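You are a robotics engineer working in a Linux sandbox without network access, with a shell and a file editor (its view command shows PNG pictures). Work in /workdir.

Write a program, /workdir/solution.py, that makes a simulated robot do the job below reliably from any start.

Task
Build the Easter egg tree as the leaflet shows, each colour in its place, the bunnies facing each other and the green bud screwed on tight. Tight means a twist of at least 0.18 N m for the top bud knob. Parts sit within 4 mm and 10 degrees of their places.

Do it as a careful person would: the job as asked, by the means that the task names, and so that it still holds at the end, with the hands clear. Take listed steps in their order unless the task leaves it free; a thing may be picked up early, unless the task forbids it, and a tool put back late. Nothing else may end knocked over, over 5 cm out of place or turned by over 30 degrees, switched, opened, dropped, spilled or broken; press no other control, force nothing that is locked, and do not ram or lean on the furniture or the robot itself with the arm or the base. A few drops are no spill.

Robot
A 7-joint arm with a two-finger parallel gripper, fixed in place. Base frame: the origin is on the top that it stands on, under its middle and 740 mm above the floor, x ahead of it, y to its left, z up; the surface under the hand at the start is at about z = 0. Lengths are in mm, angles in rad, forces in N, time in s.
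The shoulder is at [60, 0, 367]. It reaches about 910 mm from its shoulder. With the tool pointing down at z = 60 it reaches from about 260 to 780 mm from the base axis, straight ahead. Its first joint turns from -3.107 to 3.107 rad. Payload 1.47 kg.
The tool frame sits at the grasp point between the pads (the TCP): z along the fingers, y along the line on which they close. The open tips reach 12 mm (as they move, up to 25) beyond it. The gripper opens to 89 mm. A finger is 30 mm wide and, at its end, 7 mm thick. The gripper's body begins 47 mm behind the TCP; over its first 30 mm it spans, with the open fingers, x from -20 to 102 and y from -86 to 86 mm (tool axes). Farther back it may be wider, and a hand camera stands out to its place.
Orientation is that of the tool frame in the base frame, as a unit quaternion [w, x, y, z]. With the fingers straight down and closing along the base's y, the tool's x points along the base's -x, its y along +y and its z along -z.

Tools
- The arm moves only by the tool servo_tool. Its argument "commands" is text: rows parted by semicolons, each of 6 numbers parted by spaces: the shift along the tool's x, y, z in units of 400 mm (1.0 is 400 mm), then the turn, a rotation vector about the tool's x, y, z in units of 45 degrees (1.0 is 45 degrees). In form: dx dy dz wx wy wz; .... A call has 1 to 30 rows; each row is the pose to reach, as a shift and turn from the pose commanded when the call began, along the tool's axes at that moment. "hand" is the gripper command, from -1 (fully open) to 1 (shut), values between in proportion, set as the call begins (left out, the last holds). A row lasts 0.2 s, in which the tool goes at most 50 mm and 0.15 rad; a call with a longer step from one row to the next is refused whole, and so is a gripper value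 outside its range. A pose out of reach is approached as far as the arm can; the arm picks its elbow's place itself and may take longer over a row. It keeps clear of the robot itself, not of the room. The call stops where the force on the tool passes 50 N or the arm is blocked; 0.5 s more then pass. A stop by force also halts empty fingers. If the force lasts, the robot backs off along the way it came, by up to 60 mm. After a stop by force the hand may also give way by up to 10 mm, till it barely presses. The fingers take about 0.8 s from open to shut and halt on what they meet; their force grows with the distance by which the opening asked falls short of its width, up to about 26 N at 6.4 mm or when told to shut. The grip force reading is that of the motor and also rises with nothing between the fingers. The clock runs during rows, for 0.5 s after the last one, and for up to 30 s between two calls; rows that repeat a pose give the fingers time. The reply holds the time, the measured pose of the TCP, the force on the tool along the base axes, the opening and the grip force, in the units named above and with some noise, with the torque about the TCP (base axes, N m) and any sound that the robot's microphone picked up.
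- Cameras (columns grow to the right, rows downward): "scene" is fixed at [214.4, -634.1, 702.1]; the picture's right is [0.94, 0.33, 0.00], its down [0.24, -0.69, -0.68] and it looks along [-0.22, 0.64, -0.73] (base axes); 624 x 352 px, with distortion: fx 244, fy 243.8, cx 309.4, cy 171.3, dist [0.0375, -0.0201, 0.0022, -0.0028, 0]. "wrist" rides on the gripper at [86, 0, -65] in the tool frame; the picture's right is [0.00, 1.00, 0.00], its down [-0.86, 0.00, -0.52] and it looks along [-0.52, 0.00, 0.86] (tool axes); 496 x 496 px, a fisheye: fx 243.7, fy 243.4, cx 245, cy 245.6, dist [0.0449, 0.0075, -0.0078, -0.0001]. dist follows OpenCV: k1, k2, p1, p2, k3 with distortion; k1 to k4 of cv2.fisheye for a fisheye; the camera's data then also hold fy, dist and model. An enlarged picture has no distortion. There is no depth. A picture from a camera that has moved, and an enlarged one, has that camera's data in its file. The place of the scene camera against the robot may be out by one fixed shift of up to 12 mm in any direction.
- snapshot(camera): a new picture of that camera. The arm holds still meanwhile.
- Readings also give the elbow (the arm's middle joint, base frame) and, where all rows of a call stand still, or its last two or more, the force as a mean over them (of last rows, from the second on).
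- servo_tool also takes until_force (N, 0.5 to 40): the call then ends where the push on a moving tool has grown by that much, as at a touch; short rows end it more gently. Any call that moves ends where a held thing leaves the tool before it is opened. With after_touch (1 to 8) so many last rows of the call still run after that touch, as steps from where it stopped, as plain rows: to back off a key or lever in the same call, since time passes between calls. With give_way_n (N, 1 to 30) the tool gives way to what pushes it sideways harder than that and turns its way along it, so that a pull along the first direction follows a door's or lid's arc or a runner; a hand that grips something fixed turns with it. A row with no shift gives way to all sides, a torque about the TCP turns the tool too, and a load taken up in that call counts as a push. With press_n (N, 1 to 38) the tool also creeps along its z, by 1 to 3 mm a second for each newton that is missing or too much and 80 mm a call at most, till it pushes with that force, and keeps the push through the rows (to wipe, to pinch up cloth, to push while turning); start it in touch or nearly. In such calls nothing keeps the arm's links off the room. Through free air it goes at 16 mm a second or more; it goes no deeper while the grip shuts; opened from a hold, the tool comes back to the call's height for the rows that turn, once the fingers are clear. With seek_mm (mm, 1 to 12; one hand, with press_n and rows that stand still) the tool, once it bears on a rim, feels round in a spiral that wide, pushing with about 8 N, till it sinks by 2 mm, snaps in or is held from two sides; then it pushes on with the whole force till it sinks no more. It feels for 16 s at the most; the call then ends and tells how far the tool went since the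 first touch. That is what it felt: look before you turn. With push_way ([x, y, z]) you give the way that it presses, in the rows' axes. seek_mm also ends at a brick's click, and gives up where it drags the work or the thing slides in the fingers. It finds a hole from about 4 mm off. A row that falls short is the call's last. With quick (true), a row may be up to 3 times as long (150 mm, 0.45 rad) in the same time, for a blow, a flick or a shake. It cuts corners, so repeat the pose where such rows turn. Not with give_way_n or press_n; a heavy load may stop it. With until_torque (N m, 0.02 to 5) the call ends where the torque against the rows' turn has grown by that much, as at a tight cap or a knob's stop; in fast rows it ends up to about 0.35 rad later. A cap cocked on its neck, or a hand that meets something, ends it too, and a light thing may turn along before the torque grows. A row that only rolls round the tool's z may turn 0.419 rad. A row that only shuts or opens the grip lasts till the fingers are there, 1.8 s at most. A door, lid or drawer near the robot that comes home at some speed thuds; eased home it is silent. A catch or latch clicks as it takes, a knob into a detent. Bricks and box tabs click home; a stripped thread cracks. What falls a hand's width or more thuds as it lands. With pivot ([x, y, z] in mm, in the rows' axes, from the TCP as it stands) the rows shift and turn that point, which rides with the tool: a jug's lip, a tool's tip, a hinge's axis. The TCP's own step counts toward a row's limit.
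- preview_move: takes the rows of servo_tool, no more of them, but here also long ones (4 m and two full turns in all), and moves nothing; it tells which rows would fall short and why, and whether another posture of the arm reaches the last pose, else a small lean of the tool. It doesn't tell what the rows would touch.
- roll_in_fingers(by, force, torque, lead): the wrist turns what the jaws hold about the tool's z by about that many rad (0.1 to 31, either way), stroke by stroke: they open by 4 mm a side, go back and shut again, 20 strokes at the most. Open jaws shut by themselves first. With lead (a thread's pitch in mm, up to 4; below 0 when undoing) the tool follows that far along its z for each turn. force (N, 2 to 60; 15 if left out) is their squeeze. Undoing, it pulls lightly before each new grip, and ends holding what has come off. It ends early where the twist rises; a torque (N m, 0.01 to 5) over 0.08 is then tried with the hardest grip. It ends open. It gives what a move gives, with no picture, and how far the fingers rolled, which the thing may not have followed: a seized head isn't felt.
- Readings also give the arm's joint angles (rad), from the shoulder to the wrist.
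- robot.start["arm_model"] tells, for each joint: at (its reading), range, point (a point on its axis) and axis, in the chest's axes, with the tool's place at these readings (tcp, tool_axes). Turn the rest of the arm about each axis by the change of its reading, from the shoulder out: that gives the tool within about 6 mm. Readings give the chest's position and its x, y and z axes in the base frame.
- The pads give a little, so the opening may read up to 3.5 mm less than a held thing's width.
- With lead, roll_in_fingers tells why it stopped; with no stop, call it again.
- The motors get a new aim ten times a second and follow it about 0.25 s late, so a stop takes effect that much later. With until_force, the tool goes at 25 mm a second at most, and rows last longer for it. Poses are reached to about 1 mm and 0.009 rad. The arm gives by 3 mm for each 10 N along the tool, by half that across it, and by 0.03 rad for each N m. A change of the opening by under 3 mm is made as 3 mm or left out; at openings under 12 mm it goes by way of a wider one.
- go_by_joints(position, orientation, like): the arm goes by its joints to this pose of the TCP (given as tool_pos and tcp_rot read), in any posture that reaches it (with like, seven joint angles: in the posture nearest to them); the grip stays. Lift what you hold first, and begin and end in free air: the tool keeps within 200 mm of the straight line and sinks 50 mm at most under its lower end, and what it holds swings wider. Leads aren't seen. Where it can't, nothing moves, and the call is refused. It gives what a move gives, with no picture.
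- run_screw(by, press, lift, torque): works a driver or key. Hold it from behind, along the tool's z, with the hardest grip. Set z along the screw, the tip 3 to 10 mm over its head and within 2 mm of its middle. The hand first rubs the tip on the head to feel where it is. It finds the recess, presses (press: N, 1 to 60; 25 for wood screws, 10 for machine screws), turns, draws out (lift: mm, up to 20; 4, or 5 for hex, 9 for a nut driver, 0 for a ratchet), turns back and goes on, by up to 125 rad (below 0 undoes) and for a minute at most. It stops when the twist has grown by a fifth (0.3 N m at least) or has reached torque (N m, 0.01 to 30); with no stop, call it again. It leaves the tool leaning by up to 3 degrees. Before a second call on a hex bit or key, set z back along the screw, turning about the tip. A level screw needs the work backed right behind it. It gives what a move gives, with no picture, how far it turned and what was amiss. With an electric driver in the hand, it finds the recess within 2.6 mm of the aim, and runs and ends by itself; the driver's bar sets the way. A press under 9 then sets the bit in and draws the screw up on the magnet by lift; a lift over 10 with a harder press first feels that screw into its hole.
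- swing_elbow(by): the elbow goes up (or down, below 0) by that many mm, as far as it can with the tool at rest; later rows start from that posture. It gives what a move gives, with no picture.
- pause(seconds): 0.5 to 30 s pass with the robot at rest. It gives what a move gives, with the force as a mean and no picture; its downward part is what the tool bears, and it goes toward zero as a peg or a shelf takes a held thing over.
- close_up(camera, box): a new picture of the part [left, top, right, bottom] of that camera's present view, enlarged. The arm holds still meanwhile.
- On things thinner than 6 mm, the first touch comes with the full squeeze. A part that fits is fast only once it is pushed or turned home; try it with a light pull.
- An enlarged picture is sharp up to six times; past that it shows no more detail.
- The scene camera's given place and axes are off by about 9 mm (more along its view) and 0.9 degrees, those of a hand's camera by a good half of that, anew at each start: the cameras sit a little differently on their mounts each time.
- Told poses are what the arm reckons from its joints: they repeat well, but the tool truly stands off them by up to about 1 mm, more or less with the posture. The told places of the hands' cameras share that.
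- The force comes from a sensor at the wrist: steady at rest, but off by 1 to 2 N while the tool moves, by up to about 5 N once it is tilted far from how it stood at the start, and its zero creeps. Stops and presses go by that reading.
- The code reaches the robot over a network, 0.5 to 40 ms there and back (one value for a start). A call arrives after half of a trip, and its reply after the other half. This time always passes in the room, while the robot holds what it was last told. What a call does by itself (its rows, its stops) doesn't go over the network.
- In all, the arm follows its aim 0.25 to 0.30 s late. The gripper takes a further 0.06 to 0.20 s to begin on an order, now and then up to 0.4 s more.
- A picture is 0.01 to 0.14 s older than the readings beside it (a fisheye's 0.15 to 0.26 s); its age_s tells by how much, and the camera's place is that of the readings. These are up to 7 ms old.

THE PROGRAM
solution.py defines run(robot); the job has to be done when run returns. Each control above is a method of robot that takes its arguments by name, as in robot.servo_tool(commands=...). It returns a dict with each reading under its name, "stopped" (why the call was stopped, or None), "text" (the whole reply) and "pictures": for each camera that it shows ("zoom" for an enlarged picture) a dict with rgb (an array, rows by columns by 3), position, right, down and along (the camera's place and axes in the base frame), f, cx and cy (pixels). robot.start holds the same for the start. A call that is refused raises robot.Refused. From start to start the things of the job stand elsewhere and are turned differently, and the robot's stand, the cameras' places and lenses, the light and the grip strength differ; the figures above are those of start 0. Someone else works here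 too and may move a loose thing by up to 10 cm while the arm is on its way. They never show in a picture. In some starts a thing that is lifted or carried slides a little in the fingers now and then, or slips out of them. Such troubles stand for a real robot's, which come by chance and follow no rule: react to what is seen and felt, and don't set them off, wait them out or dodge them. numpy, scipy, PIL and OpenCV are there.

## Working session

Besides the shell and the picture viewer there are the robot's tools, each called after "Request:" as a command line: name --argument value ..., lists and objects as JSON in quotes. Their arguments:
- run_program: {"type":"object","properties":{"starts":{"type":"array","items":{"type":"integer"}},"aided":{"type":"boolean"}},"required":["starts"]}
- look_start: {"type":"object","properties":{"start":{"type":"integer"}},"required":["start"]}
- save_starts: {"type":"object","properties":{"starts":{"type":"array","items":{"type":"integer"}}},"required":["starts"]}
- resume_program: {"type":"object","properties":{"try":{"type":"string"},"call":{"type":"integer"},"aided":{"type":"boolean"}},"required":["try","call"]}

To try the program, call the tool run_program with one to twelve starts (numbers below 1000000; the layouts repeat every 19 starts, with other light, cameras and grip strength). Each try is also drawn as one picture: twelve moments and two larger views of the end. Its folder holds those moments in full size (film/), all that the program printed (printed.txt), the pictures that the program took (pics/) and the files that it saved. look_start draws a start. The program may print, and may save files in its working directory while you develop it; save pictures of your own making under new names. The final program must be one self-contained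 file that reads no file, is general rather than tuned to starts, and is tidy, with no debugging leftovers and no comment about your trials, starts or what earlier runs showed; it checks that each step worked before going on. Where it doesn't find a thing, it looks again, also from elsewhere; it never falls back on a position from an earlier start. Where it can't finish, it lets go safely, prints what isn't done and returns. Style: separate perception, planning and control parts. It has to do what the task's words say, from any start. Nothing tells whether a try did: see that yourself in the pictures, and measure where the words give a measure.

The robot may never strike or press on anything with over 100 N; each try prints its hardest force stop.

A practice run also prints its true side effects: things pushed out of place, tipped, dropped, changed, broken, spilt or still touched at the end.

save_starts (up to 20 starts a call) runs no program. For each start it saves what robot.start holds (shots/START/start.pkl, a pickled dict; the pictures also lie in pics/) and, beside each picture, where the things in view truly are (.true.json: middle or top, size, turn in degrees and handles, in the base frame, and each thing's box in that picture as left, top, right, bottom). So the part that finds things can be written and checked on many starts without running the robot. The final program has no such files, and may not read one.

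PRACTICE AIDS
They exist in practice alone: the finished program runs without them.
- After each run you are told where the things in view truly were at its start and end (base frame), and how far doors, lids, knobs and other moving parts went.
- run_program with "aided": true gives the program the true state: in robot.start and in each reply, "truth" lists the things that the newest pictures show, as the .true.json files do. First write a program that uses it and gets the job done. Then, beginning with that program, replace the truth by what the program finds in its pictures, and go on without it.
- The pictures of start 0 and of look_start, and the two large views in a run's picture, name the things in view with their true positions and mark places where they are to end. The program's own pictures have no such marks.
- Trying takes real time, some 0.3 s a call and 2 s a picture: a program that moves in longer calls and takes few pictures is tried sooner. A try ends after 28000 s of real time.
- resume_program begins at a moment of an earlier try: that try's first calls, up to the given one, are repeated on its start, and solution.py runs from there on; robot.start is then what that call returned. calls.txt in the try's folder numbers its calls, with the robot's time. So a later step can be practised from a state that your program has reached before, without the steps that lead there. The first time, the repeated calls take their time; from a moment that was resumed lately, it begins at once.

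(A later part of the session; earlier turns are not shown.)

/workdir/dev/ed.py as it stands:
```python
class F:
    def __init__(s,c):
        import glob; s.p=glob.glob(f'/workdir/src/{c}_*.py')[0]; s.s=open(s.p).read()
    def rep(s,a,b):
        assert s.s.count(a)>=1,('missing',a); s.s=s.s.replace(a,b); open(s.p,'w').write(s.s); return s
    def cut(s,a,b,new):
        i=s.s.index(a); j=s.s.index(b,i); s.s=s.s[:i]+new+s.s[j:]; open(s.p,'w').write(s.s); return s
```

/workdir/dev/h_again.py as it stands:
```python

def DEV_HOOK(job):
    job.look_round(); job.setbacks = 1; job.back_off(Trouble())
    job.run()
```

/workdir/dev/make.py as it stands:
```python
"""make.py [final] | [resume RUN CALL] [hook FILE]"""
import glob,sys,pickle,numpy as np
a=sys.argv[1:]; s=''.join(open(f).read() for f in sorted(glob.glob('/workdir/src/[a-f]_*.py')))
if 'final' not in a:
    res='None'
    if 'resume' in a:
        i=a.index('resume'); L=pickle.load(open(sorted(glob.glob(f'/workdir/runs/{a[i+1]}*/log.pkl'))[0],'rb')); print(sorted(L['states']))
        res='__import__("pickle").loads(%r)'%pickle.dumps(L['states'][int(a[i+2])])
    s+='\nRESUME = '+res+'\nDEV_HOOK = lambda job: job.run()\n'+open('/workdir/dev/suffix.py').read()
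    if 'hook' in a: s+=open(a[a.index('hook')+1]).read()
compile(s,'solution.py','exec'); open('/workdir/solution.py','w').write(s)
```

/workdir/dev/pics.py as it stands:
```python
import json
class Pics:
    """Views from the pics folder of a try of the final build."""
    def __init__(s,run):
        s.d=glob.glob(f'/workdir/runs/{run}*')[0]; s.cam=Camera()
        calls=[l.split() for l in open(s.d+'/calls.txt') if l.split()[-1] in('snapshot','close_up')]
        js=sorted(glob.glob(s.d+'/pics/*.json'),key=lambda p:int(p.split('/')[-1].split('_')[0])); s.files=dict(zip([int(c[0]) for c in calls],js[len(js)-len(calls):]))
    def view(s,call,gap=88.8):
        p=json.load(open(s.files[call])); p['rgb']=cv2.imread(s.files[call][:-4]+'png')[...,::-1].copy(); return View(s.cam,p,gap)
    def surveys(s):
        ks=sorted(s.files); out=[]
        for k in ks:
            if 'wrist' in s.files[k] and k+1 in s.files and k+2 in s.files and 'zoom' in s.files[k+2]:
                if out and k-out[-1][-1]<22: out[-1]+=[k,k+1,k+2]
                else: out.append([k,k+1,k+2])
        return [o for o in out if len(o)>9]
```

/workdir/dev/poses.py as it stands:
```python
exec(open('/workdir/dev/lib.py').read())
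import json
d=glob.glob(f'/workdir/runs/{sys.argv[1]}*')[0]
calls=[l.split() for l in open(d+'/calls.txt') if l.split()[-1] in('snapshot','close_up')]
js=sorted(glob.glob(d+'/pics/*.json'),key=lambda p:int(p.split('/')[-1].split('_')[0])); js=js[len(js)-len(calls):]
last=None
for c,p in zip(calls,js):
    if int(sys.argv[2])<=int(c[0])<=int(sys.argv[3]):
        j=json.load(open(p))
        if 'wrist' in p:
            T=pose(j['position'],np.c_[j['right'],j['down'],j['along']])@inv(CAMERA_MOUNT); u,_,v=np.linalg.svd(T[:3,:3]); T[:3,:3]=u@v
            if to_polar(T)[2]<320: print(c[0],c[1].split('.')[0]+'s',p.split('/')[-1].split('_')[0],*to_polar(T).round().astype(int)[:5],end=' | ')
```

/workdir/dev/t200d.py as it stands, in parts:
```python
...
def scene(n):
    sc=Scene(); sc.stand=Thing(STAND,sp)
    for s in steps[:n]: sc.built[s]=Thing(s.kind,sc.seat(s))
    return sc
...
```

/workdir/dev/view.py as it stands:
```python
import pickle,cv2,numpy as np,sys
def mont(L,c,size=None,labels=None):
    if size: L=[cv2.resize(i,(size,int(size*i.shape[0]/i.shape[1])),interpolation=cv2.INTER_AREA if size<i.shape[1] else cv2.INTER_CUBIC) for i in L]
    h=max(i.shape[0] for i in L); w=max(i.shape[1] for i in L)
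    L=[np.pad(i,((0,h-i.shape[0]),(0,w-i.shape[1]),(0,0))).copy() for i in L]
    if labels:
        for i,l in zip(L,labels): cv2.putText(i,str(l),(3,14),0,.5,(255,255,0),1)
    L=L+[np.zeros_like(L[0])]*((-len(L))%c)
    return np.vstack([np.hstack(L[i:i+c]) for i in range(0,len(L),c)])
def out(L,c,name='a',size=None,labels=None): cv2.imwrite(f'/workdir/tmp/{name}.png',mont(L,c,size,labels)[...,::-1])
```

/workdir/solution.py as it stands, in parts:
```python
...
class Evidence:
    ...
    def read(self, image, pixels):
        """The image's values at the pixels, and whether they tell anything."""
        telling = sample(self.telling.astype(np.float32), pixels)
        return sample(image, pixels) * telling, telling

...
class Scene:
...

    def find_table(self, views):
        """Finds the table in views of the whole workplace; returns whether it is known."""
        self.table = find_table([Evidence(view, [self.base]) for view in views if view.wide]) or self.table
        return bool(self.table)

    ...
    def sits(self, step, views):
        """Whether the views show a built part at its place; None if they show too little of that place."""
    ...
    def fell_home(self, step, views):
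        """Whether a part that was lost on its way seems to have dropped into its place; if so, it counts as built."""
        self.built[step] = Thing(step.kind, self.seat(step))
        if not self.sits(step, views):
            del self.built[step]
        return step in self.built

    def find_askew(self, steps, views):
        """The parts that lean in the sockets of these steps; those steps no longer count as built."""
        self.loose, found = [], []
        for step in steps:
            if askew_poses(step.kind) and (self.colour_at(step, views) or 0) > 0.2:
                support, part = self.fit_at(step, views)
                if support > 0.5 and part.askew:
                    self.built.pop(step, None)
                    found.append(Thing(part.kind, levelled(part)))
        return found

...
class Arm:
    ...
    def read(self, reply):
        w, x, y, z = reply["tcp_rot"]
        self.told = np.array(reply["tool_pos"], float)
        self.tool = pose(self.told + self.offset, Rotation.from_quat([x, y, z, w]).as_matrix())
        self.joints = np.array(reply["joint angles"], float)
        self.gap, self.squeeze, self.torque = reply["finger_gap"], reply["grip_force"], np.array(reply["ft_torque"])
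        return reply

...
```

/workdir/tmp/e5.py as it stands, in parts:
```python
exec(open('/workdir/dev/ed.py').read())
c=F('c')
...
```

Request:
resume_program --try "083_start200" --call 243 --aided true

```text
start 200: the program ran to its end; ended at 508 s after 181 calls; force stops 0; side effects: none; picture: runs/086_start200/film.png
truly, at the start (base frame, mm): tree stand middle [241.0, -106.0, 97.0], turned -89.0 degrees; short trunk sleeve middle [126.0, 325.0, 11.0], turned -20.0 degrees; long branch middle [314.0, 80.0, 12.0], turned 171.0 degrees; painted egg middle [561.0, -301.0, 21.0], turned -107.0 degrees; painted egg middle [602.0, -204.0, 21.0], turned -43.0 degrees; painted egg middle [420.0, -527.0, 21.0], turned 59.0 degrees; painted egg middle [191.0, -575.0, 21.0], turned 17.0 degrees; long trunk sleeve middle [81.0, 393.0, 25.0], turned 131.0 degrees; medium branch middle [347.0, 203.0, 12.0], turned 35.0 degrees; painted egg middle [192.0, -491.0, 21.0], turned -93.0 degrees; painted egg middle [383.0, -113.0, 21.0], turned 148.0 degrees; long trunk sleeve middle [386.0, 398.0, 25.0], turned 162.0 degrees; short branch middle [258.0, 335.0, 12.0], turned -13.0 degrees; painted egg middle [326.0, -356.0, 21.0], turned -156.0 degrees; painted egg middle [82.0, -373.0, 21.0], turned 140.0 degrees; wooden bunny middle [368.0, -279.0, 38.0], turned -72.0 degrees
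truly, at the end (base frame, mm): tree stand middle [243.0, -196.0, 97.0], turned -101.0 degrees; short trunk sleeve middle [126.0, 325.0, 11.0], turned -20.0 degrees; long branch middle [314.0, 80.0, 12.0], turned 171.0 degrees; painted egg middle [561.0, -301.0, 21.0], turned -107.0 degrees; painted egg middle [602.0, -204.0, 21.0], turned -43.0 degrees; painted egg middle [420.0, -527.0, 21.0], turned 59.0 degrees; painted egg middle [191.0, -575.0, 21.0], turned 17.0 degrees; long trunk sleeve middle [81.0, 393.0, 25.0], turned 131.0 degrees; medium branch middle [347.0, 203.0, 12.0], turned 35.0 degrees; painted egg middle [192.0, -491.0, 21.0], turned -93.0 degrees; painted egg middle [383.0, -113.0, 21.0], turned 148.0 degrees; long trunk sleeve middle [386.0, 398.0, 25.0], turned 162.0 degrees; short branch middle [258.0, 335.0, 12.0], turned -13.0 degrees; painted egg middle [326.0, -356.0, 21.0], turned -156.0 degrees; painted egg middle [82.0, -373.0, 21.0], turned 140.0 degrees; wooden bunny middle [228.0, -101.0, 53.0], turned -101.0 degrees
181 calls 65 pics 159s (robot 117s)
```

```bash
cd /workdir; dev/n 086 | cut -c1-190 | head -60
```

```text
== 086_start200
[63] SITS white bunny False !
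[63] DOUBTS ['white bunny']
[63] LOOKED mount [ -0.7  -4.8 -11.3  -0.1   0.4   0.5] found 17 of 17 ['white bunny', 'bud']
[95]  #94 track_stand stand [-2.6  1.5  1.4  0.1 -0.  -0.1] s0.93 !
```

```bash
cd /workdir; python3 dev/make.py resume 083_start200 1200 hook dev/h_again.py
```

```text
[4, 14, 243, 1200]
```

Request:
resume_program --try "083_start200" --call 1200 --aided true

```text
start 200: the program ran to its end; ended at 2534 s after 1107 calls; force stops 0; side effects: none; picture: runs/087_start200/film.png
truly, at the start (base frame, mm): tree stand middle [241.0, -106.0, 97.0], turned -89.0 degrees; short trunk sleeve middle [126.0, 325.0, 11.0], turned -20.0 degrees; long branch middle [314.0, 80.0, 12.0], turned 171.0 degrees; painted egg middle [561.0, -301.0, 21.0], turned -107.0 degrees; painted egg middle [602.0, -204.0, 21.0], turned -43.0 degrees; painted egg middle [420.0, -527.0, 21.0], turned 59.0 degrees; painted egg middle [191.0, -575.0, 21.0], turned 17.0 degrees; long trunk sleeve middle [81.0, 393.0, 25.0], turned 131.0 degrees; medium branch middle [347.0, 203.0, 12.0], turned 35.0 degrees; painted egg middle [192.0, -491.0, 21.0], turned -93.0 degrees; painted egg middle [383.0, -113.0, 21.0], turned 148.0 degrees; long trunk sleeve middle [386.0, 398.0, 25.0], turned 162.0 degrees; short branch middle [258.0, 335.0, 12.0], turned -13.0 degrees; painted egg middle [326.0, -356.0, 21.0], turned -156.0 degrees; painted egg middle [82.0, -373.0, 21.0], turned 140.0 degrees; wooden bunny middle [368.0, -279.0, 38.0], turned -72.0 degrees
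truly, at the end (base frame, mm): tree stand middle [243.0, -196.0, 97.0], turned -101.0 degrees; short trunk sleeve middle [263.0, -199.0, 34.0], turned -3.0 degrees; long branch middle [314.0, 80.0, 11.0], turned 171.0 degrees; painted egg middle [275.0, -141.0, 44.0], turned -119.0 degrees; painted egg middle [250.0, -258.0, 44.0], turned -30.0 degrees; painted egg middle [245.0, -304.0, 44.0], turned 46.0 degrees; painted egg middle [284.0, -92.0, 44.0], turned 158.0 degrees; long trunk sleeve middle [81.0, 393.0, 25.0], turned 131.0 degrees; medium branch middle [262.0, -200.0, 106.0], turned -11.0 degrees; painted egg middle [193.0, -186.0, 127.0], turned -159.0 degrees; painted egg middle [331.0, -213.0, 127.0], turned 152.0 degrees; long trunk sleeve middle [262.0, -199.0, 70.0], turned -92.0 degrees; short branch middle [229.0, 414.0, 12.0], turned -12.0 degrees; painted egg middle [326.0, -356.0, 21.0], turned -156.0 degrees; painted egg middle [82.0, -373.0, 21.0], turned 140.0 degrees; wooden bunny middle [227.0, -100.0, 53.0], turned -101.0 degrees
., 0.],
       [0., 0., 1., 6.],
       [0., 0., 0., 1.]]), half=array([88., 14.,  6.]), corner=12), Block(frame=array([[  1. ,   0. ,   0. , -70. ],
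       [  0. ,   1. ,   0. ,   0. ],
       [  0. ,   0. ,   1. ,  11.5],
       [  0. ,   0. ,   0. ,   1. ]]), half=array([ 3. ,  3. , 11.5]), corner=3), Block(frame=array([[ 1. ,  0. ,  0. , 70. ],
       [ 0. ,  1. ,  0. ,  0. ],
       [ 0. ,  0. ,  1. , 11.5],
       [ 0. ,  0. ,  0. ,  1. ]]), half=array([ 3. ,  3. , 11.5]), corner=3)], rims=[<<run_path>.Rim object at 0x7f0240d629c0>, <<run_path>.Rim object at 0x7f0240d62ad0>], period=180, lying=[array([[ 1.,  0.,  0.,  0.],
       [ 0.,  0., -1.,  0.],
       [ 0.,  1.,  0.,  0.],
       [ 0.,  0.,  0.,  1.]]), array([[ 1. ,  0. ,  0. ,  0. ],
       [ 0. , -0.7, -0.7,  0. ],
       [ 0. ,  0.7, -0.7,  0. ],
       [ 0. ,  0. ,  0. ,  1. ]])]), seat=array([[  0.,  -1.,   0.,   0.],
       [  1.,   0.,   0.,  20.],
       [  0.,   0.,   1., 106.],
       [  0.,   0.,   0.,   1.]]), depth=np.float64(88.0), support=None).
Setback: Step(kind=Kind(name='medium branch', colour='white', solids=[<<run_path>.Solid object at 0x7f0240d4b7a0>, <<run_path>.Solid object at 0x7f024050e7b0>, <<run_path>.Solid object at 0x7f024050e510>], blocks=[Block(frame=array([[1., 0., 0., 0.],
       [0., 1., 0., 0.],
       [0., 0., 1., 6.],
       [0., 0., 0., 1.]]), half=array([88., 14.,  6.]), corner=12), Block(frame=array([[  1. ,   0. ,   0. , -70. ],
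       [  0. ,   1. ,   0. ,   0. ],
       [  0. ,   0. ,   1. ,  11.5],
       [  0. ,   0. ,   0. ,   1. ]]), half=array([ 3. ,  3. , 11.5]), corner=3), Block(frame=array([[ 1. ,  0. ,  0. , 70. ],
       [ 0. ,  1. ,  0. ,  0. ],
       [ 0. ,  0. ,  1. , 11.5],
       [ 0. ,  0. ,  0. ,  1. ]]), half=array([ 3. ,  3. , 11.5]), corner=3)], rims=[<<run_path>.Rim object at 0x7f0240d629c0>, <<run_path>.Rim object at 0x7f0240d62ad0>], period=180, lying=[array([[ 1.,  0.,  0.,  0.],
       [ 0.,  0., -1.,  0.],
       [ 0.,  1.,  0.,  0.],
       [ 0.,  0.,  0.,  1.]]), array([[ 1. ,  0. ,  0. ,  0. ],
       [ 0. , -0.7, -0.7,  0. ],
       [ 0. ,  0.7, -0.7,  0. ],
       [ 0. ,  0. ,  0. ,  1. ]])]), seat=array([[  0.,  -1.,   0.,   0.],
       [  1.,   0.,   0.,  20.],
       [  0.,   0.,   1., 106.],
       [  0.,   0.,   0.,   1.]]), depth=np.float64(88.0), support=None).
Not done: blue egg, medium branch, yellow egg, yellow egg, long sleeve, short branch, bud, purple egg, purple egg
1107 calls 554 pics 865s (robot 543s)
```

```bash
cd /workdir; dev/n 087 | cut -c1-190 | uniq -c | head -60
```

```text
      1 == 087_start200
      1 [68] branch long branch [-0.7  0.5 -0.8 -0.  -3.6 -0. ] s0.28 !
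      1 [68] branch short branch [ 0.3 -1.1  0.8  0.1 -2.6  0.6] s0.09 !
      1 [68] SITS white bunny False !
      1 [68] SITS pink egg False !
      2 [68] SITS yellow egg False !
      1 [68] SITS bud False !
      2 [68] SITS purple egg False !
      1 [68] DOUBTS ['white bunny', 'pink egg', 'yellow egg', 'yellow egg', 'bud', 'purple egg', 'purple egg']
      1 [68] LOOKED mount [ -0.7  -4.8 -11.3  -0.1   0.4   0.5] found 4 of 4 ['white bunny', 'bud']
      1 [68] TROUBLE in build no white bunny can be brought to its place
      1 [135] CUT 15 of 17 [-1.  -1.2 -0.9  2.8 -0.7  0.8 -0.3] !
      1 [181] branch long branch [-0.7  0.3 -1.2  0.1 -2.9 -0.5] s0.31 !
      1 [181] branch medium branch [-0.4 -0.3 -3.3  1.  -3.1  0.6] s0.69 !
      1 [181] branch short branch [ 0.5 -0.5  0.1  0.1 -2.4  0.4] s0.11 !
      1 [181] SITS pink egg False !
      1 [181] SITS blue egg False !
      2 [181] SITS yellow egg False !
      1 [181] SITS short branch False !
      1 [181] DOUBTS ['pink egg', 'blue egg', 'yellow egg', 'yellow egg', 'short branch']
      1 [181] LOOKED mount [ -0.7  -4.8 -11.3  -0.1   0.4   0.5] found 5 of 5 ['white bunny', 'bud']
      1 [181] TROUBLE in build no white bunny can be brought to its place
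      1 [288] branch long branch [-0.5  1.  -2.   0.2 -4.1  0.1] s0.24 !
      1 [288] branch medium branch [-1.1 -0.6 -2.1 -0.2 -0.1 -0. ] s0.68 !
      1 [288] SITS blue egg False !
      2 [288] SITS yellow egg False !
      1 [288] SITS long sleeve False !
      1 [288] DOUBTS ['blue egg', 'yellow egg', 'yellow egg', 'long sleeve']
      1 [301] LOOKED mount [ -0.7  -4.8 -11.3  -0.1   0.4   0.5] found 7 of 7 ['white bunny', 'bud']
      1 [344] plan blue egg  c17.8 hold (0, 0, 16.5) [-59 363  55 149  35] [-21 243  80 -97  39] !
      1 [352]  #239 locate blue egg [ 0.  0.  0. -0.  0. -0.] s0.00 !
      1 [352] TROUBLE in take the blue egg is not where it was
      1 [418] branch long branch [-0.   0.  -0.8  0.3 -4.  -0.3] s0.29 !
      1 [418] SITS medium branch False !
      2 [418] SITS yellow egg False !
      1 [418] DOUBTS ['medium branch', 'yellow egg', 'yellow egg']
      1 [429] LOOKED mount [ -0.7  -4.8 -11.3  -0.1   0.4   0.5] found 7 of 7 ['bud']
      1 [429] TROUBLE in build no blue egg can be brought to its place
      1 [544] branch long branch [-0.4 -0.3 -1.4  0.2 -3.6 -0.3] s0.29 !
      1 [544] SITS pink egg False !
      1 [544] SITS long sleeve False !
      1 [661] branch long branch [-0.3  0.7 -2.1  0.  -4.5  0.1] s0.22 !
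      1 [661] SITS pink egg False !
      1 [661] SITS long sleeve False !
      1 [769] branch long branch [ 0.6 -0.1 -2.1  0.2 -2.   0.1] s0.22 !
      1 [769] SITS pink egg False !
      1 [769] SITS blue egg False !
      1 [769] SITS long sleeve False !
      1 [880] branch long branch [-0.   0.1 -1.6  0.2 -3.2 -0. ] s0.30 !
      1 [880] SITS long sleeve False !
      1 [997] branch long branch [-0.3  0.9 -2.3  0.2 -4.1  0.1] s0.26 !
      1 [997] SITS long sleeve False !
      1 [1105] branch long branch [ 0.7 -0.1 -1.8  0.  -2.1  0. ] s0.24 !
      1 [1105] SITS pink egg False !
      1 [1105] SITS long sleeve False !
```

```bash
cd /workdir; sed -n '/^def post_grasps/,$p' src/d_planning.py; sed -n '/def look_round/,/def close_views/p' src/f_job.py
```

```text
def post_grasps(space, frame):
    """The three best (cost, grasp) for lifting the stand by its post; it hangs steadiest if the fingers close along its y."""
    found = []
    for angle, tilt in itertools.product((0, 90, 180, 270), (0, -20, 20, -40, 40)):
        grasp = shift(*POST, POST_TOP - 12) @ turn("z", angle) @ DOWN @ turn("y", tilt)
        effort = space.effort([frame @ grasp, shift(0, 0, HOVER) @ frame @ grasp], 30)
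        if effort is not None:
            found.append((effort + abs(tilt) / 8 + angle % 180 / 45, grasp))
    return cheapest(found, 3)


def stand_sweep(start, goal, margin=0.0):
    """The balls that the stand passes through on its way, grown by margin."""
    change, balls = to_vector(inv(start) @ goal), part_balls(STAND) + [0, 0, 0, margin]
    return np.vstack([moved_balls(start @ from_vector(change * share), balls) for share in (0.25, 0.5, 0.75, 1)])


def stand_strain(scene, steps, trapped, frame):
    """How hard it is to reach the trapped parts and the low seats that are still empty, with the stand at frame."""
    things = [scene.leaflet, Thing(STAND, frame)]
    strain = 5 * sum(typical_cost(pickings(Space(things, scene.table), part)) for part in trapped)
    for step in steps:
        if step.seat[2, 3] < LOW_SEAT and step not in scene.built:
            ways = seatings(Space(things, scene.table), step, frame @ step.seat)
            too_near = max(0, FOLDED_RADIUS - norm((frame @ step.seat)[:2, 3] - FIRST_AXIS[:2]))
            strain += typical_cost(ways) + 100 * (not ways) + too_near / 6
        things.append(Thing(step.kind, frame @ step.seat))
    return strain


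def stand_move(scene, steps, trapped, worth):
    """(goal, grasp) for moving the stand to where the work is easier by more than worth; None if there is no such place."""
    if any(step.seat[2, 3] > LOW_SEAT for step in scene.built):
        return None
    start, space, options = scene.stand.pose, Space([scene.leaflet], scene.table), []
    movable = [part for part in scene.loose if part not in trapped]
    seats = np.array([step.seat[:3, 3] for step in steps if step.seat[2, 3] < LOW_SEAT])
    offsets, lifts = [(0, 0), *circle(44, n=8), *circle(90, n=12), *circle(140, n=12)], post_grasps(space, start)
    for offset, angle in itertools.product(offsets, (0, -12, 12, -25, 25)):
        goal = shift(*offset) @ start @ turn("z", angle)
        balls = stand_sweep(start, goal)
        grasp = next((grasp for _, grasp in lifts if space.effort([goal @ grasp], 30) is not None), None)
        room = min(space.room.distances(balls).min(), scene.table.margin(balls[:, :3]).min())
        if grasp is not None and room > 25 and not in_the_way(trapped, balls):
            crowded = in_the_way(movable, stand_sweep(start, goal, FINGER_ROOM))
            cost = norm(offset) / 20 + abs(angle) / 20 + sum(3 + part.kind.radius / 8 for part in crowded)
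            crowding = (230 - norm((apply(goal, seats) - FIRST_AXIS)[:, :2], axis=1)).clip(0).max() / 4
            crowding += sum(max(0, 250 - norm((part.centre - goal[:3, 3])[:2])) / 8 for part in trapped)
            options.append((cost + crowding, cost, goal, grasp))
    options = [(stand_strain(scene, steps, trapped, goal) + cost, goal, grasp)
               for _, cost, goal, grasp in cheapest(options, 20 if trapped else 10)]
    for strain, goal, grasp in cheapest(options, 1):
        if strain + worth < stand_strain(scene, steps, trapped, start):
            return goal, grasp
    return None
    def look_round(self):
        """Finds the stand, what is built on it and the parts that are still needed."""
        arm, scene, held = self.arm, self.scene, self.arm.held
        views = self.survey(*SURVEY_RINGS[0])
        if self.setbacks > 1 and scene.stand:
            views += self.survey(*SURVEY_RINGS[1 + self.setbacks % 3])
        if arm.camera.calibrated:
            require(scene.find_stand(views), "the stand is not to be seen")
        else:
            self.calibrate(views)
        scene.find_leaflet(views)
        self.doubtful = scene.doubts(views)
        if self.in_transit and not held and scene.fell_home(self.in_transit, views):
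            self.doubtful.append(self.in_transit)
        self.in_transit = None
        askew = scene.find_askew(self.missing() + self.doubtful, views)
        self.doubtful = [step for step in self.doubtful if step in scene.built]
        known = Counter(part.kind for part in askew + [held] * bool(held))
        kinds = list((Counter(step.kind for step in self.missing() + self.doubtful) - known).elements())
        closer = [view for site in scene.find_loose(views, kinds, askew) for view in self.look_closer(*site)]
        if closer:
            scene.find_loose(views + closer, kinds, askew)
        for step in self.doubtful:
            at_large = [part.kind for part in scene.loose + [held] * bool(held)].count(step.kind)
            if at_large > [other.kind for other in self.missing()].count(step.kind):
                del scene.built[step]

    def close_views(self, kind, frame):
```

```bash
cd /workdir; python3 - <<'E'
exec(open('/workdir/dev/ed.py').read())
F('f').rep('''                del scene.built[step]

    def close_views''','''                scene.forget(step)

    def close_views''')
c=F('c')
c.rep('''    def find_table(self, views):
        """Finds the table in views''','''    def forget(self, step):
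        """A step no longer counts as built, nor do those that rest on it."""
        self.built = {other: part for other, part in self.built.items() if step not in (other, other.support)}

    def find_table(self, views):
        """Finds the table in views''')
c.rep("                    self.built.pop(step, None)\n","                    self.forget(step)\n")
c.rep('''        if not self.sits(step, views):
            del self.built[step]
''','''        if not self.sits(step, views):
            self.forget(step)
''')
E
python3 dev/t200d.py | cut -c1-150; python3 dev/make.py final; awk '{ if (length>m) m=length } END {print m, NR}' solution.py; python3 -m pyflakes solution.py 2>&1 | head; diff tmp/final_082.py solution.py; cp solution.py tmp/final_088.py; cp -r src tmp/src_088
```

```text
release ['white bunny']
[('white bunny', array([  5.01,  -0.27,   2.39,  -0.36, -19.31,  -0.42]))] 1.0s
  transfers 22 [(np.float64(6.5), array([-26., 191.,  55., -74.,  74.,  -2.]), array([-29., 193.,  58., -72.,  55.,  -0.])), (np.float64(7.3), array([
survey1 ['white bunny']
[('white bunny', array([  7.58,   0.34,   6.22,  -0.01, -32.09,  -0.5 ]))] 6.7s
  transfers 18 [(np.float64(7.0), array([-25., 190.,  55., -77.,  77.,  -0.]), array([-30., 193.,  59., -72.,  45.,  -0.])), (np.float64(7.3), array([
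survey2 ['white bunny']
[('white bunny', array([  7.28,   0.25,   8.55,   0.18, -32.33,   0.05]))] 13.2s
  transfers 0 [] 0.0s
end ['white bunny']
[('white bunny', array([  6.67,   0.75,   7.1 ,   0.2 , -30.48,  -0.37]))] 13.6s
  transfers 0 [] 0.1s
128 2741
python3.13: No module named pyflakes
355a356,365
> def askew_poses(kind):
>     """The poses, from its seat, in which a part may lean in its socket with one edge of its foot on the rim."""
>     if kind in BUNNIES:
>         tilts = [(way, angle) for way in (0, 180) for angle in (15, 30)]
>     else:
>         tilts = [(way, 22) for way in range(0, 360, 60) if kind is TULIP]
>     return [turn("z", way) @ shift(0, 0, SOCKET_DEPTH) @ turn("y", angle) @ shift(0, 0, angle / 4 - SOCKET_DEPTH)
>             @ turn("z", -way) for way, angle in tilts]
> 
> 
411a422,425
>     @property
>     def askew(self):
>         return self.pose[2, 2] < np.cos(np.radians(ANGLE_TOLERANCE))
> 
972a987,990
>     def forget(self, step):
>         """A step no longer counts as built, nor do those that rest on it."""
>         self.built = {other: part for other, part in self.built.items() if step not in (other, other.support)}
> 
1012c1030
<     def find_loose(self, views, kinds):
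---
>     def find_loose(self, views, kinds, askew):
1014c1032
<         self.loose, patches = [], []
---
>         self.loose, patches = list(askew), []
1116,1122c1134,1136
<     def sits(self, step, views):
<         """Whether the views show a built part at its place; None if they show too little of that place.
< 
<         It counts as out of place only if another pose fits clearly better.
<         """
<         seat, others = self.seat(step), [self.base, *self.things(self.built[step])]
<         part = Thing(step.kind, seat)
---
>     def colour_at(self, step, views):
>         """How much of the place of a step shows the colour of its part; None if the views show too little of that place."""
>         part, others = Thing(step.kind, self.seat(step)), [self.base, *self.things(self.built.get(step))]
1124,1128c1138,1146
<         if not shares or np.median(shares) < 0.35:
<             return False if shares else None
<         options = []
<         for play, reaches, handicap in ((0.2, (2, 0.8), 0), (1, (6, 3, 1.5, 0.8), 0.2)):
<             guess = Guess(Thing(step.kind, seat), play * np.array([1.5, 1.5, 3, 2.5, 2.5, 2.5 if step.kind.period else 0.01]))
---
>         return np.median(shares) if shares else None
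> 
>     def fit_at(self, step, views):
>         """The best fit (support, part) at the place of a step; a pose off the seat has to fit clearly better."""
>         seat, others = self.seat(step), [self.base, *self.things(self.built.get(step))]
>         spread = np.array([1.5, 1.5, 3, 2.5, 2.5, 2.5 if step.kind.period else 0.01])
> 
>         def attempt(start, play, reaches, handicap):
>             guess = Guess(Thing(step.kind, start), play * spread)
1130,1131c1148,1161
<             options.append((guess.support() - handicap, guess.thing))
<         support, part = max(options, key=lambda option: option[0])
---
>             return guess.support() - handicap, guess.thing
> 
>         options = [attempt(seat, 0.2, (2, 0.8), 0), attempt(seat, 1, (6, 3, 1.5, 0.8), 0.2)]
>         if options[0][0] < 0.85:
>             leaning = [attempt(seat @ lean, 1, (6, 3, 1.5, 0.8), 0.05) for lean in askew_poses(step.kind)]
>             options += [(support, part) for support, part in leaning if support > 0.5 and part.askew]
>         return max(options, key=lambda option: option[0])
> 
>     def sits(self, step, views):
>         """Whether the views show a built part at its place; None if they show too little of that place."""
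>         seat, colour = self.seat(step), self.colour_at(step, views)
>         if colour is None or colour < 0.35:
>             return None if colour is None else False
>         support, part = self.fit_at(step, views)
1152c1182
<             del self.built[step]
---
>             self.forget(step)
1154a1185,1195
>     def find_askew(self, steps, views):
>         """The parts that lean in the sockets of these steps; those steps no longer count as built."""
>         self.loose, found = [], []
>         for step in steps:
>             if askew_poses(step.kind) and (self.colour_at(step, views) or 0) > 0.2:
>                 support, part = self.fit_at(step, views)
>                 if support > 0.5 and part.askew:
>                     self.forget(step)
>                     found.append(Thing(part.kind, levelled(part)))
>         return found
> 
2304,2307c2345,2349
<         kinds = [step.kind for step in self.missing() + self.doubtful]
<         if held:
<             kinds.remove(held.kind)
<         closer = [view for site in scene.find_loose(views, kinds) for view in self.look_closer(*site)]
---
>         askew = scene.find_askew(self.missing() + self.doubtful, views)
>         self.doubtful = [step for step in self.doubtful if step in scene.built]
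>         known = Counter(part.kind for part in askew + [held] * bool(held))
>         kinds = list((Counter(step.kind for step in self.missing() + self.doubtful) - known).elements())
>         closer = [view for site in scene.find_loose(views, kinds, askew) for view in self.look_closer(*site)]
2309c2351
<             scene.find_loose(views + closer, kinds)
---
>             scene.find_loose(views + closer, kinds, askew)
2313c2355
<                 del scene.built[step]
---
>                 scene.forget(step)
```

```bash
cd /workdir; python3 - <<'E'
exec(open('/workdir/dev/ed.py').read())
F('c').rep('''"""The parts that lean in the sockets of these steps; those steps no longer count as built."""''','''"""Begins the search for loose parts anew with those that lean in the sockets of these steps, which count as undone."""''')
E
python3 dev/make.py final; awk '{ if (length>m) m=length } END {print m, NR}' solution.py; cp solution.py tmp/final_088.py; rm -r tmp/src_088; cp -r src tmp/src_088; rm runs/083_start200/log.pkl
```

```text
128 2741
```

Request:
run_program --starts '[219,195,196,197,199,201]'

```text
start 219: the program ran to its end; ended at 1901 s after 1636 calls; force stops 0; side effects: none; picture: runs/088_start219/film.png
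truly, at the start (base frame, mm): tree stand middle [241.0, -106.0, 97.0], turned -89.0 degrees; short trunk sleeve middle [126.0, 325.0, 11.0], turned -20.0 degrees; long branch middle [314.0, 80.0, 12.0], turned 171.0 degrees; painted egg middle [561.0, -301.0, 21.0], turned -107.0 degrees; painted egg middle [602.0, -204.0, 21.0], turned -43.0 degrees; painted egg middle [420.0, -527.0, 21.0], turned 59.0 degrees; painted egg middle [191.0, -575.0, 21.0], turned 17.0 degrees; long trunk sleeve middle [81.0, 393.0, 25.0], turned 131.0 degrees; medium branch middle [347.0, 203.0, 12.0], turned 35.0 degrees; painted egg middle [192.0, -491.0, 21.0], turned -93.0 degrees; painted egg middle [383.0, -113.0, 21.0], turned 148.0 degrees; long trunk sleeve middle [386.0, 398.0, 25.0], turned 162.0 degrees; short branch middle [258.0, 335.0, 12.0], turned -13.0 degrees; painted egg middle [326.0, -356.0, 21.0], turned -156.0 degrees; painted egg middle [82.0, -373.0, 21.0], turned 140.0 degrees; wooden bunny middle [368.0, -279.0, 38.0], turned -72.0 degrees
truly, at the end (base frame, mm): tree stand middle [244.0, -195.0, 97.0], turned -101.0 degrees; short trunk sleeve middle [264.0, -199.0, 34.0], turned -3.0 degrees; long branch middle [264.0, -199.0, 56.0], turned 79.0 degrees; painted egg middle [275.0, -140.0, 77.0], turned -30.0 degrees; painted egg middle [253.0, -258.0, 77.0], turned -24.0 degrees; painted egg middle [284.0, -93.0, 77.0], turned -11.0 degrees; painted egg middle [243.0, -305.0, 77.0], turned 4.0 degrees; long trunk sleeve middle [81.0, 393.0, 25.0], turned 131.0 degrees; medium branch middle [215.0, -271.0, 37.0], turned -106.0 degrees; painted egg middle [192.0, -491.0, 21.0], turned -93.0 degrees; painted egg middle [383.0, -113.0, 21.0], turned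 148.0 degrees; long trunk sleeve middle [264.0, -198.0, 82.0], turned -105.0 degrees; short branch middle [258.0, 335.0, 12.0], turned -13.0 degrees; painted egg middle [326.0, -356.0, 21.0], turned -156.0 degrees; painted egg middle [82.0, -373.0, 21.0], turned 140.0 degrees; wooden bunny middle [228.0, -99.0, 53.0], turned -102.0 degrees
Setback: there is no free route.
Setback: the pink egg is not where it was.
Setback: the medium branch has slipped out of the hand.
Setback: the medium branch has slipped out of the hand.
Setback: no tulip can be brought to its place.
Setback: no tulip can be brought to its place.
Setback: no tulip can be brought to its place.
Setback: no tulip can be brought to its place.
Setback: no tulip can be brought to its place.
Setback: no tulip can be brought to its place.
Not done: tulip, medium branch, yellow egg, yellow egg, long sleeve, short branch, bud, purple egg, purple egg, tightening the bud

start 195: the program ran to its end; ended at 1762 s after 1244 calls; force stops 0; side effects: none; picture: runs/088_start195/film.png
truly, at the start (base frame, mm): tree stand middle [281.0, 113.0, 97.0], turned -96.0 degrees; short trunk sleeve middle [45.0, 449.0, 11.0], turned -121.0 degrees; long branch middle [429.0, 286.0, 12.0], turned 93.0 degrees; painted egg middle [446.0, -30.0, 21.0], turned 77.0 degrees; painted egg middle [379.0, -213.0, 21.0], turned -159.0 degrees; painted egg middle [181.0, -208.0, 21.0], turned -162.0 degrees; painted egg middle [571.0, -14.0, 21.0], turned -22.0 degrees; long trunk sleeve middle [37.0, 232.0, 25.0], turned -177.0 degrees; medium branch middle [299.0, 400.0, 12.0], turned -4.0 degrees; painted egg middle [354.0, -296.0, 21.0], turned -69.0 degrees; painted egg middle [336.0, -131.0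, 21.0], turned 88.0 degrees; long trunk sleeve middle [417.0, 480.0, 25.0], turned -29.0 degrees; short branch middle [258.0, 329.0, 12.0], turned -13.0 degrees; painted egg middle [227.0, -76.0, 21.0], turned 129.0 degrees; painted egg middle [514.0, -216.0, 21.0], turned -19.0 degrees; wooden bunny middle [383.0, -4.0, 38.0], turned -102.0 degrees
truly, at the end (base frame, mm): tree stand middle [282.0, 113.0, 97.0], turned -96.0 degrees; short trunk sleeve middle [301.0, 110.0, 34.0], turned -138.0 degrees; long branch middle [301.0, 111.0, 56.0], turned 84.0 degrees; painted egg middle [308.0, 171.0, 78.0], turned 160.0 degrees; painted egg middle [294.0, 51.0, 78.0], turned 120.0 degrees; painted egg middle [289.0, 3.0, 78.0], turned 175.0 degrees; painted egg middle [314.0, 217.0, 78.0], turned 120.0 degrees; long trunk sleeve middle [302.0, 110.0, 144.0], turned 175.0 degrees; medium branch middle [301.0, 111.0, 118.0], turned -6.0 degrees; painted egg middle [232.0, 118.0, 139.0], turned -121.0 degrees; painted egg middle [371.0, 103.0, 139.0], turned 82.0 degrees; long trunk sleeve middle [301.0, 110.0, 82.0], turned -65.0 degrees; short branch middle [302.0, 111.0, 180.0], turned 83.0 degrees; painted egg middle [295.0, 54.0, 201.0], turned 77.0 degrees; painted egg middle [308.0, 166.0, 201.0], turned 79.0 degrees; wooden bunny middle [257.0, 206.0, 53.0], turned -97.0 degrees
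Setback: the tulip has slipped out of the hand.
Setback: the tulip sits too badly in the hand.
Setback: the short sleeve sits too badly in the hand.
The tree is built and the bud is tight.

start 196: the program ran to its end; ended at 1406 s after 971 calls; force stops 0; side effects: none; picture: runs/088_start196/film.png
truly, at the start (base frame, mm): tree stand middle [288.0, 30.0, 97.0], turned -102.0 degrees; short trunk sleeve middle [384.0, 519.0, 11.0], turned 168.0 degrees; long branch middle [280.0, 218.0, 12.0], turned -2.0 degrees; painted egg middle [347.0, -218.0, 21.0], turned -162.0 degrees; painted egg middle [507.0, -322.0, 21.0], turned -30.0 degrees; painted egg middle [162.0, -117.0, 21.0], turned -98.0 degrees; painted egg middle [543.0, -12.0, 21.0], turned -115.0 degrees; long trunk sleeve middle [397.0, 308.0, 25.0], turned -28.0 degrees; medium branch middle [216.0, 286.0, 12.0], turned -175.0 degrees; painted egg middle [280.0, -376.0, 21.0], turned 92.0 degrees; painted egg middle [200.0, -384.0, 21.0], turned 68.0 degrees; long trunk sleeve middle [338.0, 369.0, 25.0], turned -81.0 degrees; short branch middle [199.0, 400.0, 12.0], turned 12.0 degrees; painted egg middle [67.0, -177.0, 21.0], turned -68.0 degrees; painted egg middle [196.0, -526.0, 21.0], turned 34.0 degrees; wooden bunny middle [407.0, -203.0, 38.0], turned -109.0 degrees
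truly, at the end (base frame, mm): tree stand middle [289.0, 29.0, 97.0], turned -103.0 degrees; short trunk sleeve middle [308.0, 25.0, 34.0], turned -25.0 degrees; long branch middle [308.0, 25.0, 56.0], turned 77.0 degrees; painted egg middle [322.0, 84.0, 78.0], turned -39.0 degrees; painted egg middle [295.0, -33.0, 78.0], turned -104.0 degrees; painted egg middle [285.0, -80.0, 78.0], turned -171.0 degrees; painted egg middle [332.0, 130.0, 78.0], turned 5.0 degrees; long trunk sleeve middle [309.0, 25.0, 144.0], turned -101.0 degrees; medium branch middle [308.0, 25.0, 118.0], turned 167.0 degrees; painted egg middle [241.0, 41.0, 139.0], turned 154.0 degrees; painted egg middle [376.0, 9.0, 139.0], turned 128.0 degrees; long trunk sleeve middle [308.0, 24.0, 82.0], turned 71.0 degrees; short branch middle [308.0, 25.0, 180.0], turned 77.0 degrees; painted egg middle [296.0, -29.0, 201.0], turned -81.0 degrees; painted egg middle [321.0, 80.0, 201.0], turned -174.0 degrees; wooden bunny middle [275.0, 125.0, 53.0], turned -103.0 degrees
The tree is built and the bud is tight.

start 197: the program ran to its end; ended at 1753 s after 1248 calls; force stops 0; side effects: none; picture: runs/088_start197/film.png
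truly, at the start (base frame, mm): tree stand middle [343.0, 124.0, 97.0], turned -87.0 degrees; short trunk sleeve middle [288.0, 563.0, 11.0], turned -84.0 degrees; long branch middle [310.0, 338.0, 12.0], turned 175.0 degrees; painted egg middle [-16.0, -177.0, 21.0], turned 0.0 degrees; painted egg middle [316.0, -268.0, 21.0], turned 131.0 degrees; painted egg middle [323.0, -83.0, 21.0], turned 64.0 degrees; painted egg middle [375.0, -349.0, 21.0], turned -152.0 degrees; long trunk sleeve middle [52.0, 421.0, 25.0], turned -140.0 degrees; medium branch middle [217.0, 424.0, 12.0], turned -161.0 degrees; painted egg middle [392.0, -281.0, 21.0], turned -148.0 degrees; painted egg middle [487.0, -55.0, 21.0], turned 149.0 degrees; long trunk sleeve middle [440.0, 454.0, 25.0], turned -153.0 degrees; short branch middle [173.0, 593.0, 12.0], turned 2.0 degrees; painted egg middle [153.0, 52.0, 21.0], turned 74.0 degrees; painted egg middle [201.0, -185.0, 21.0], turned -22.0 degrees; wooden bunny middle [382.0, -54.0, 38.0], turned -101.0 degrees
truly, at the end (base frame, mm): tree stand middle [343.0, 124.0, 97.0], turned -87.0 degrees; short trunk sleeve middle [363.0, 125.0, 34.0], turned -79.0 degrees; long branch middle [363.0, 125.0, 56.0], turned -87.0 degrees; painted egg middle [366.0, 66.0, 78.0], turned 17.0 degrees; painted egg middle [361.0, 185.0, 78.0], turned -92.0 degrees; painted egg middle [369.0, 18.0, 78.0], turned 6.0 degrees; painted egg middle [358.0, 233.0, 78.0], turned 1.0 degrees; long trunk sleeve middle [364.0, 126.0, 144.0], turned -44.0 degrees; medium branch middle [363.0, 125.0, 118.0], turned -178.0 degrees; painted egg middle [293.0, 122.0, 139.0], turned -119.0 degrees; painted egg middle [433.0, 128.0, 139.0], turned 167.0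 degrees; long trunk sleeve middle [363.0, 125.0, 82.0], turned 180.0 degrees; short branch middle [364.0, 125.0, 180.0], turned 92.0 degrees; painted egg middle [366.0, 70.0, 201.0], turned 1.0 degrees; painted egg middle [362.0, 182.0, 201.0], turned 146.0 degrees; wooden bunny middle [304.0, 213.0, 53.0], turned -86.0 degrees
Setback: the long sleeve has slipped out of the hand.
Setback: the short branch has slipped out of the hand.
The tree is built and the bud is tight.

start 199: the program ran to its end; ended at 1695 s after 1155 calls; force stops 0; side effects: none; picture: runs/088_start199/film.png
truly, at the start (base frame, mm): tree stand middle [278.0, 195.0, 97.0], turned -123.0 degrees; short trunk sleeve middle [41.0, 406.0, 11.0], turned -108.0 degrees; long branch middle [408.0, 503.0, 12.0], turned 91.0 degrees; painted egg middle [361.0, -100.0, 21.0], turned 77.0 degrees; painted egg middle [140.0, -261.0, 21.0], turned 96.0 degrees; painted egg middle [424.0, -118.0, 21.0], turned 109.0 degrees; painted egg middle [176.0, -170.0, 21.0], turned 64.0 degrees; long trunk sleeve middle [81.0, 499.0, 25.0], turned 128.0 degrees; medium branch middle [265.0, 525.0, 12.0], turned 6.0 degrees; painted egg middle [201.0, -17.0, 21.0], turned -26.0 degrees; painted egg middle [419.0, -220.0, 21.0], turned -99.0 degrees; long trunk sleeve middle [160.0, 391.0, 25.0], turned -84.0 degrees; short branch middle [221.0, 653.0, 12.0], turned 112.0 degrees; painted egg middle [252.0, -143.0, 21.0], turned 66.0 degrees; painted egg middle [416.0, -24.0, 21.0], turned -94.0 degrees; wooden bunny middle [294.0, -45.0, 38.0], turned -108.0 degrees
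truly, at the end (base frame, mm): tree stand middle [311.0, 227.0, 97.0], turned -111.0 degrees; short trunk sleeve middle [329.0, 219.0, 34.0], turned 60.0 degrees; long branch middle [330.0, 220.0, 56.0], turned -111.0 degrees; painted egg middle [351.0, 277.0, 78.0], turned 142.0 degrees; painted egg middle [308.0, 165.0, 78.0], turned 56.0 degrees; painted egg middle [369.0, 320.0, 78.0], turned 176.0 degrees; painted egg middle [291.0, 120.0, 78.0], turned 164.0 degrees; long trunk sleeve middle [330.0, 220.0, 82.0], turned 93.0 degrees; medium branch middle [329.0, 220.0, 118.0], turned -21.0 degrees; painted egg middle [395.0, 196.0, 140.0], turned -63.0 degrees; painted egg middle [264.0, 245.0, 140.0], turned 90.0 degrees; long trunk sleeve middle [330.0, 220.0, 144.0], turned -120.0 degrees; short branch middle [329.0, 220.0, 180.0], turned 69.0 degrees; painted egg middle [309.0, 169.0, 201.0], turned -2.0 degrees; painted egg middle [350.0, 272.0, 201.0], turned -7.0 degrees; wooden bunny middle [311.0, 324.0, 53.0], turned -110.0 degrees
Setback: the long branch has slipped out of the hand.
Setback: the bud has slipped out of the hand.
The tree is built and the bud is tight.

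start 201: the program ran to its end; ended at 1632 s after 1183 calls; force stops 0; side effects: none; picture: runs/088_start201/film.png
truly, at the start (base frame, mm): tree stand middle [292.0, 107.0, 97.0], turned -89.0 degrees; short trunk sleeve middle [438.0, 482.0, 11.0], turned -40.0 degrees; long branch middle [216.0, 293.0, 12.0], turned -6.0 degrees; painted egg middle [334.0, -211.0, 21.0], turned -9.0 degrees; painted egg middle [595.0, 21.0, 21.0], turned 67.0 degrees; painted egg middle [402.0, 115.0, 21.0], turned -42.0 degrees; painted egg middle [405.0, -334.0, 21.0], turned 105.0 degrees; long trunk sleeve middle [422.0, 345.0, 25.0], turned 148.0 degrees; medium branch middle [266.0, 643.0, 12.0], turned 179.0 degrees; painted egg middle [221.0, -228.0, 21.0], turned -119.0 degrees; painted egg middle [105.0, -274.0, 21.0], turned 11.0 degrees; long trunk sleeve middle [73.0, 512.0, 25.0], turned -15.0 degrees; short branch middle [240.0, 439.0, 12.0], turned 110.0 degrees; painted egg middle [136.0, -379.0, 21.0], turned -165.0 degrees; painted egg middle [459.0, -232.0, 21.0], turned -103.0 degrees; wooden bunny middle [415.0, -108.0, 38.0], turned -69.0 degrees
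truly, at the end (base frame, mm): tree stand middle [294.0, 105.0, 97.0], turned -89.0 degrees; short trunk sleeve middle [314.0, 106.0, 34.0], turned 112.0 degrees; long branch middle [313.0, 106.0, 56.0], turned -90.0 degrees; painted egg middle [313.0, 166.0, 78.0], turned 96.0 degrees; painted egg middle [314.0, 46.0, 78.0], turned 71.0 degrees; painted egg middle [315.0, -2.0, 78.0], turned -117.0 degrees; painted egg middle [312.0, 213.0, 78.0], turned -135.0 degrees; long trunk sleeve middle [314.0, 105.0, 144.0], turned 108.0 degrees; medium branch middle [313.0, 106.0, 118.0], turned -180.0 degrees; painted egg middle [244.0, 106.0, 139.0], turned -60.0 degrees; painted egg middle [383.0, 107.0, 139.0], turned 114.0 degrees; long trunk sleeve middle [314.0, 105.0, 82.0], turned 90.0 degrees; short branch middle [314.0, 106.0, 180.0], turned 90.0 degrees; painted egg middle [313.0, 50.0, 201.0], turned 180.0 degrees; painted egg middle [314.0, 162.0, 201.0], turned 17.0 degrees; wooden bunny middle [258.0, 195.0, 53.0], turned -89.0 degrees
Setback: the long branch is stuck on its way home.
The tree is built and the bud is tight.
```

```bash
cd /workdir; python3 dev/poses.py 088_start219 560 1000 | fold -w 220; python3 - <<'E'
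exec(open('/workdir/dev/lib.py').read()); exec(open('/workdir/dev/pics.py').read())
P=Pics('088_start219'); print([(s[0],s[-1]) for s in P.surveys()])
E
```

```text
561 691s 607 -33 259 270 52 -12 | 565 695s 612 -32 258 129 51 -12 | 568 697s 615 -33 259 107 51 -13 | 578 711s 625 -32 259 131 51 -12 | 588 722s 635 -21 578 95 -99 -12 | 601 740s 649 -54 322 269 -48 -11 | 605 743s 653 -5
4 324 128 -48 -11 | 608 745s 656 -54 323 108 -48 -12 | 616 757s 664 -54 323 130 -47 -12 | 625 767s 673 -56 630 96 -4 12 | 638 785s 687 -21 246 269 -110 12 | 642 789s 691 -22 245 128 -109 12 | 645 791s 694 -22 243 106 -10
9 11 | 655 805s 704 -22 243 127 -109 11 | 665 817s 715 -77 596 94 -12 -12 | 678 834s 728 -60 357 269 -41 -10 | 682 838s 732 -59 356 130 -42 -10 | 685 840s 735 -59 355 113 -42 -9 | 695 854s 745 -60 355 133 -42 -9 | 705 87
1s 756 53 518 113 -98 45 | 722 898s 773 -54 291 261 103 45 | 725 900s 776 -46 285 255 94 45 | 740 930s 792 -46 285 275 94 45 | 755 947s 807 35 387 93 -1 -25 | 762 956s 815 35 377 29 -1 -25 | 766 961s 819 35 383 68 0 -25 
| 837 1037s 891 33 316 98 -24 -12 | 842 1043s 896 33 310 30 -25 -12 | 846 1047s 900 33 312 69 -25 -12 | 851 1054s 905 -59 271 239 48 -12 | 854 1058s 908 -43 214 237 31 -12 | [(7, 100), (322, 374), (485, 538), (776, 828), (873, 1621)]
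```

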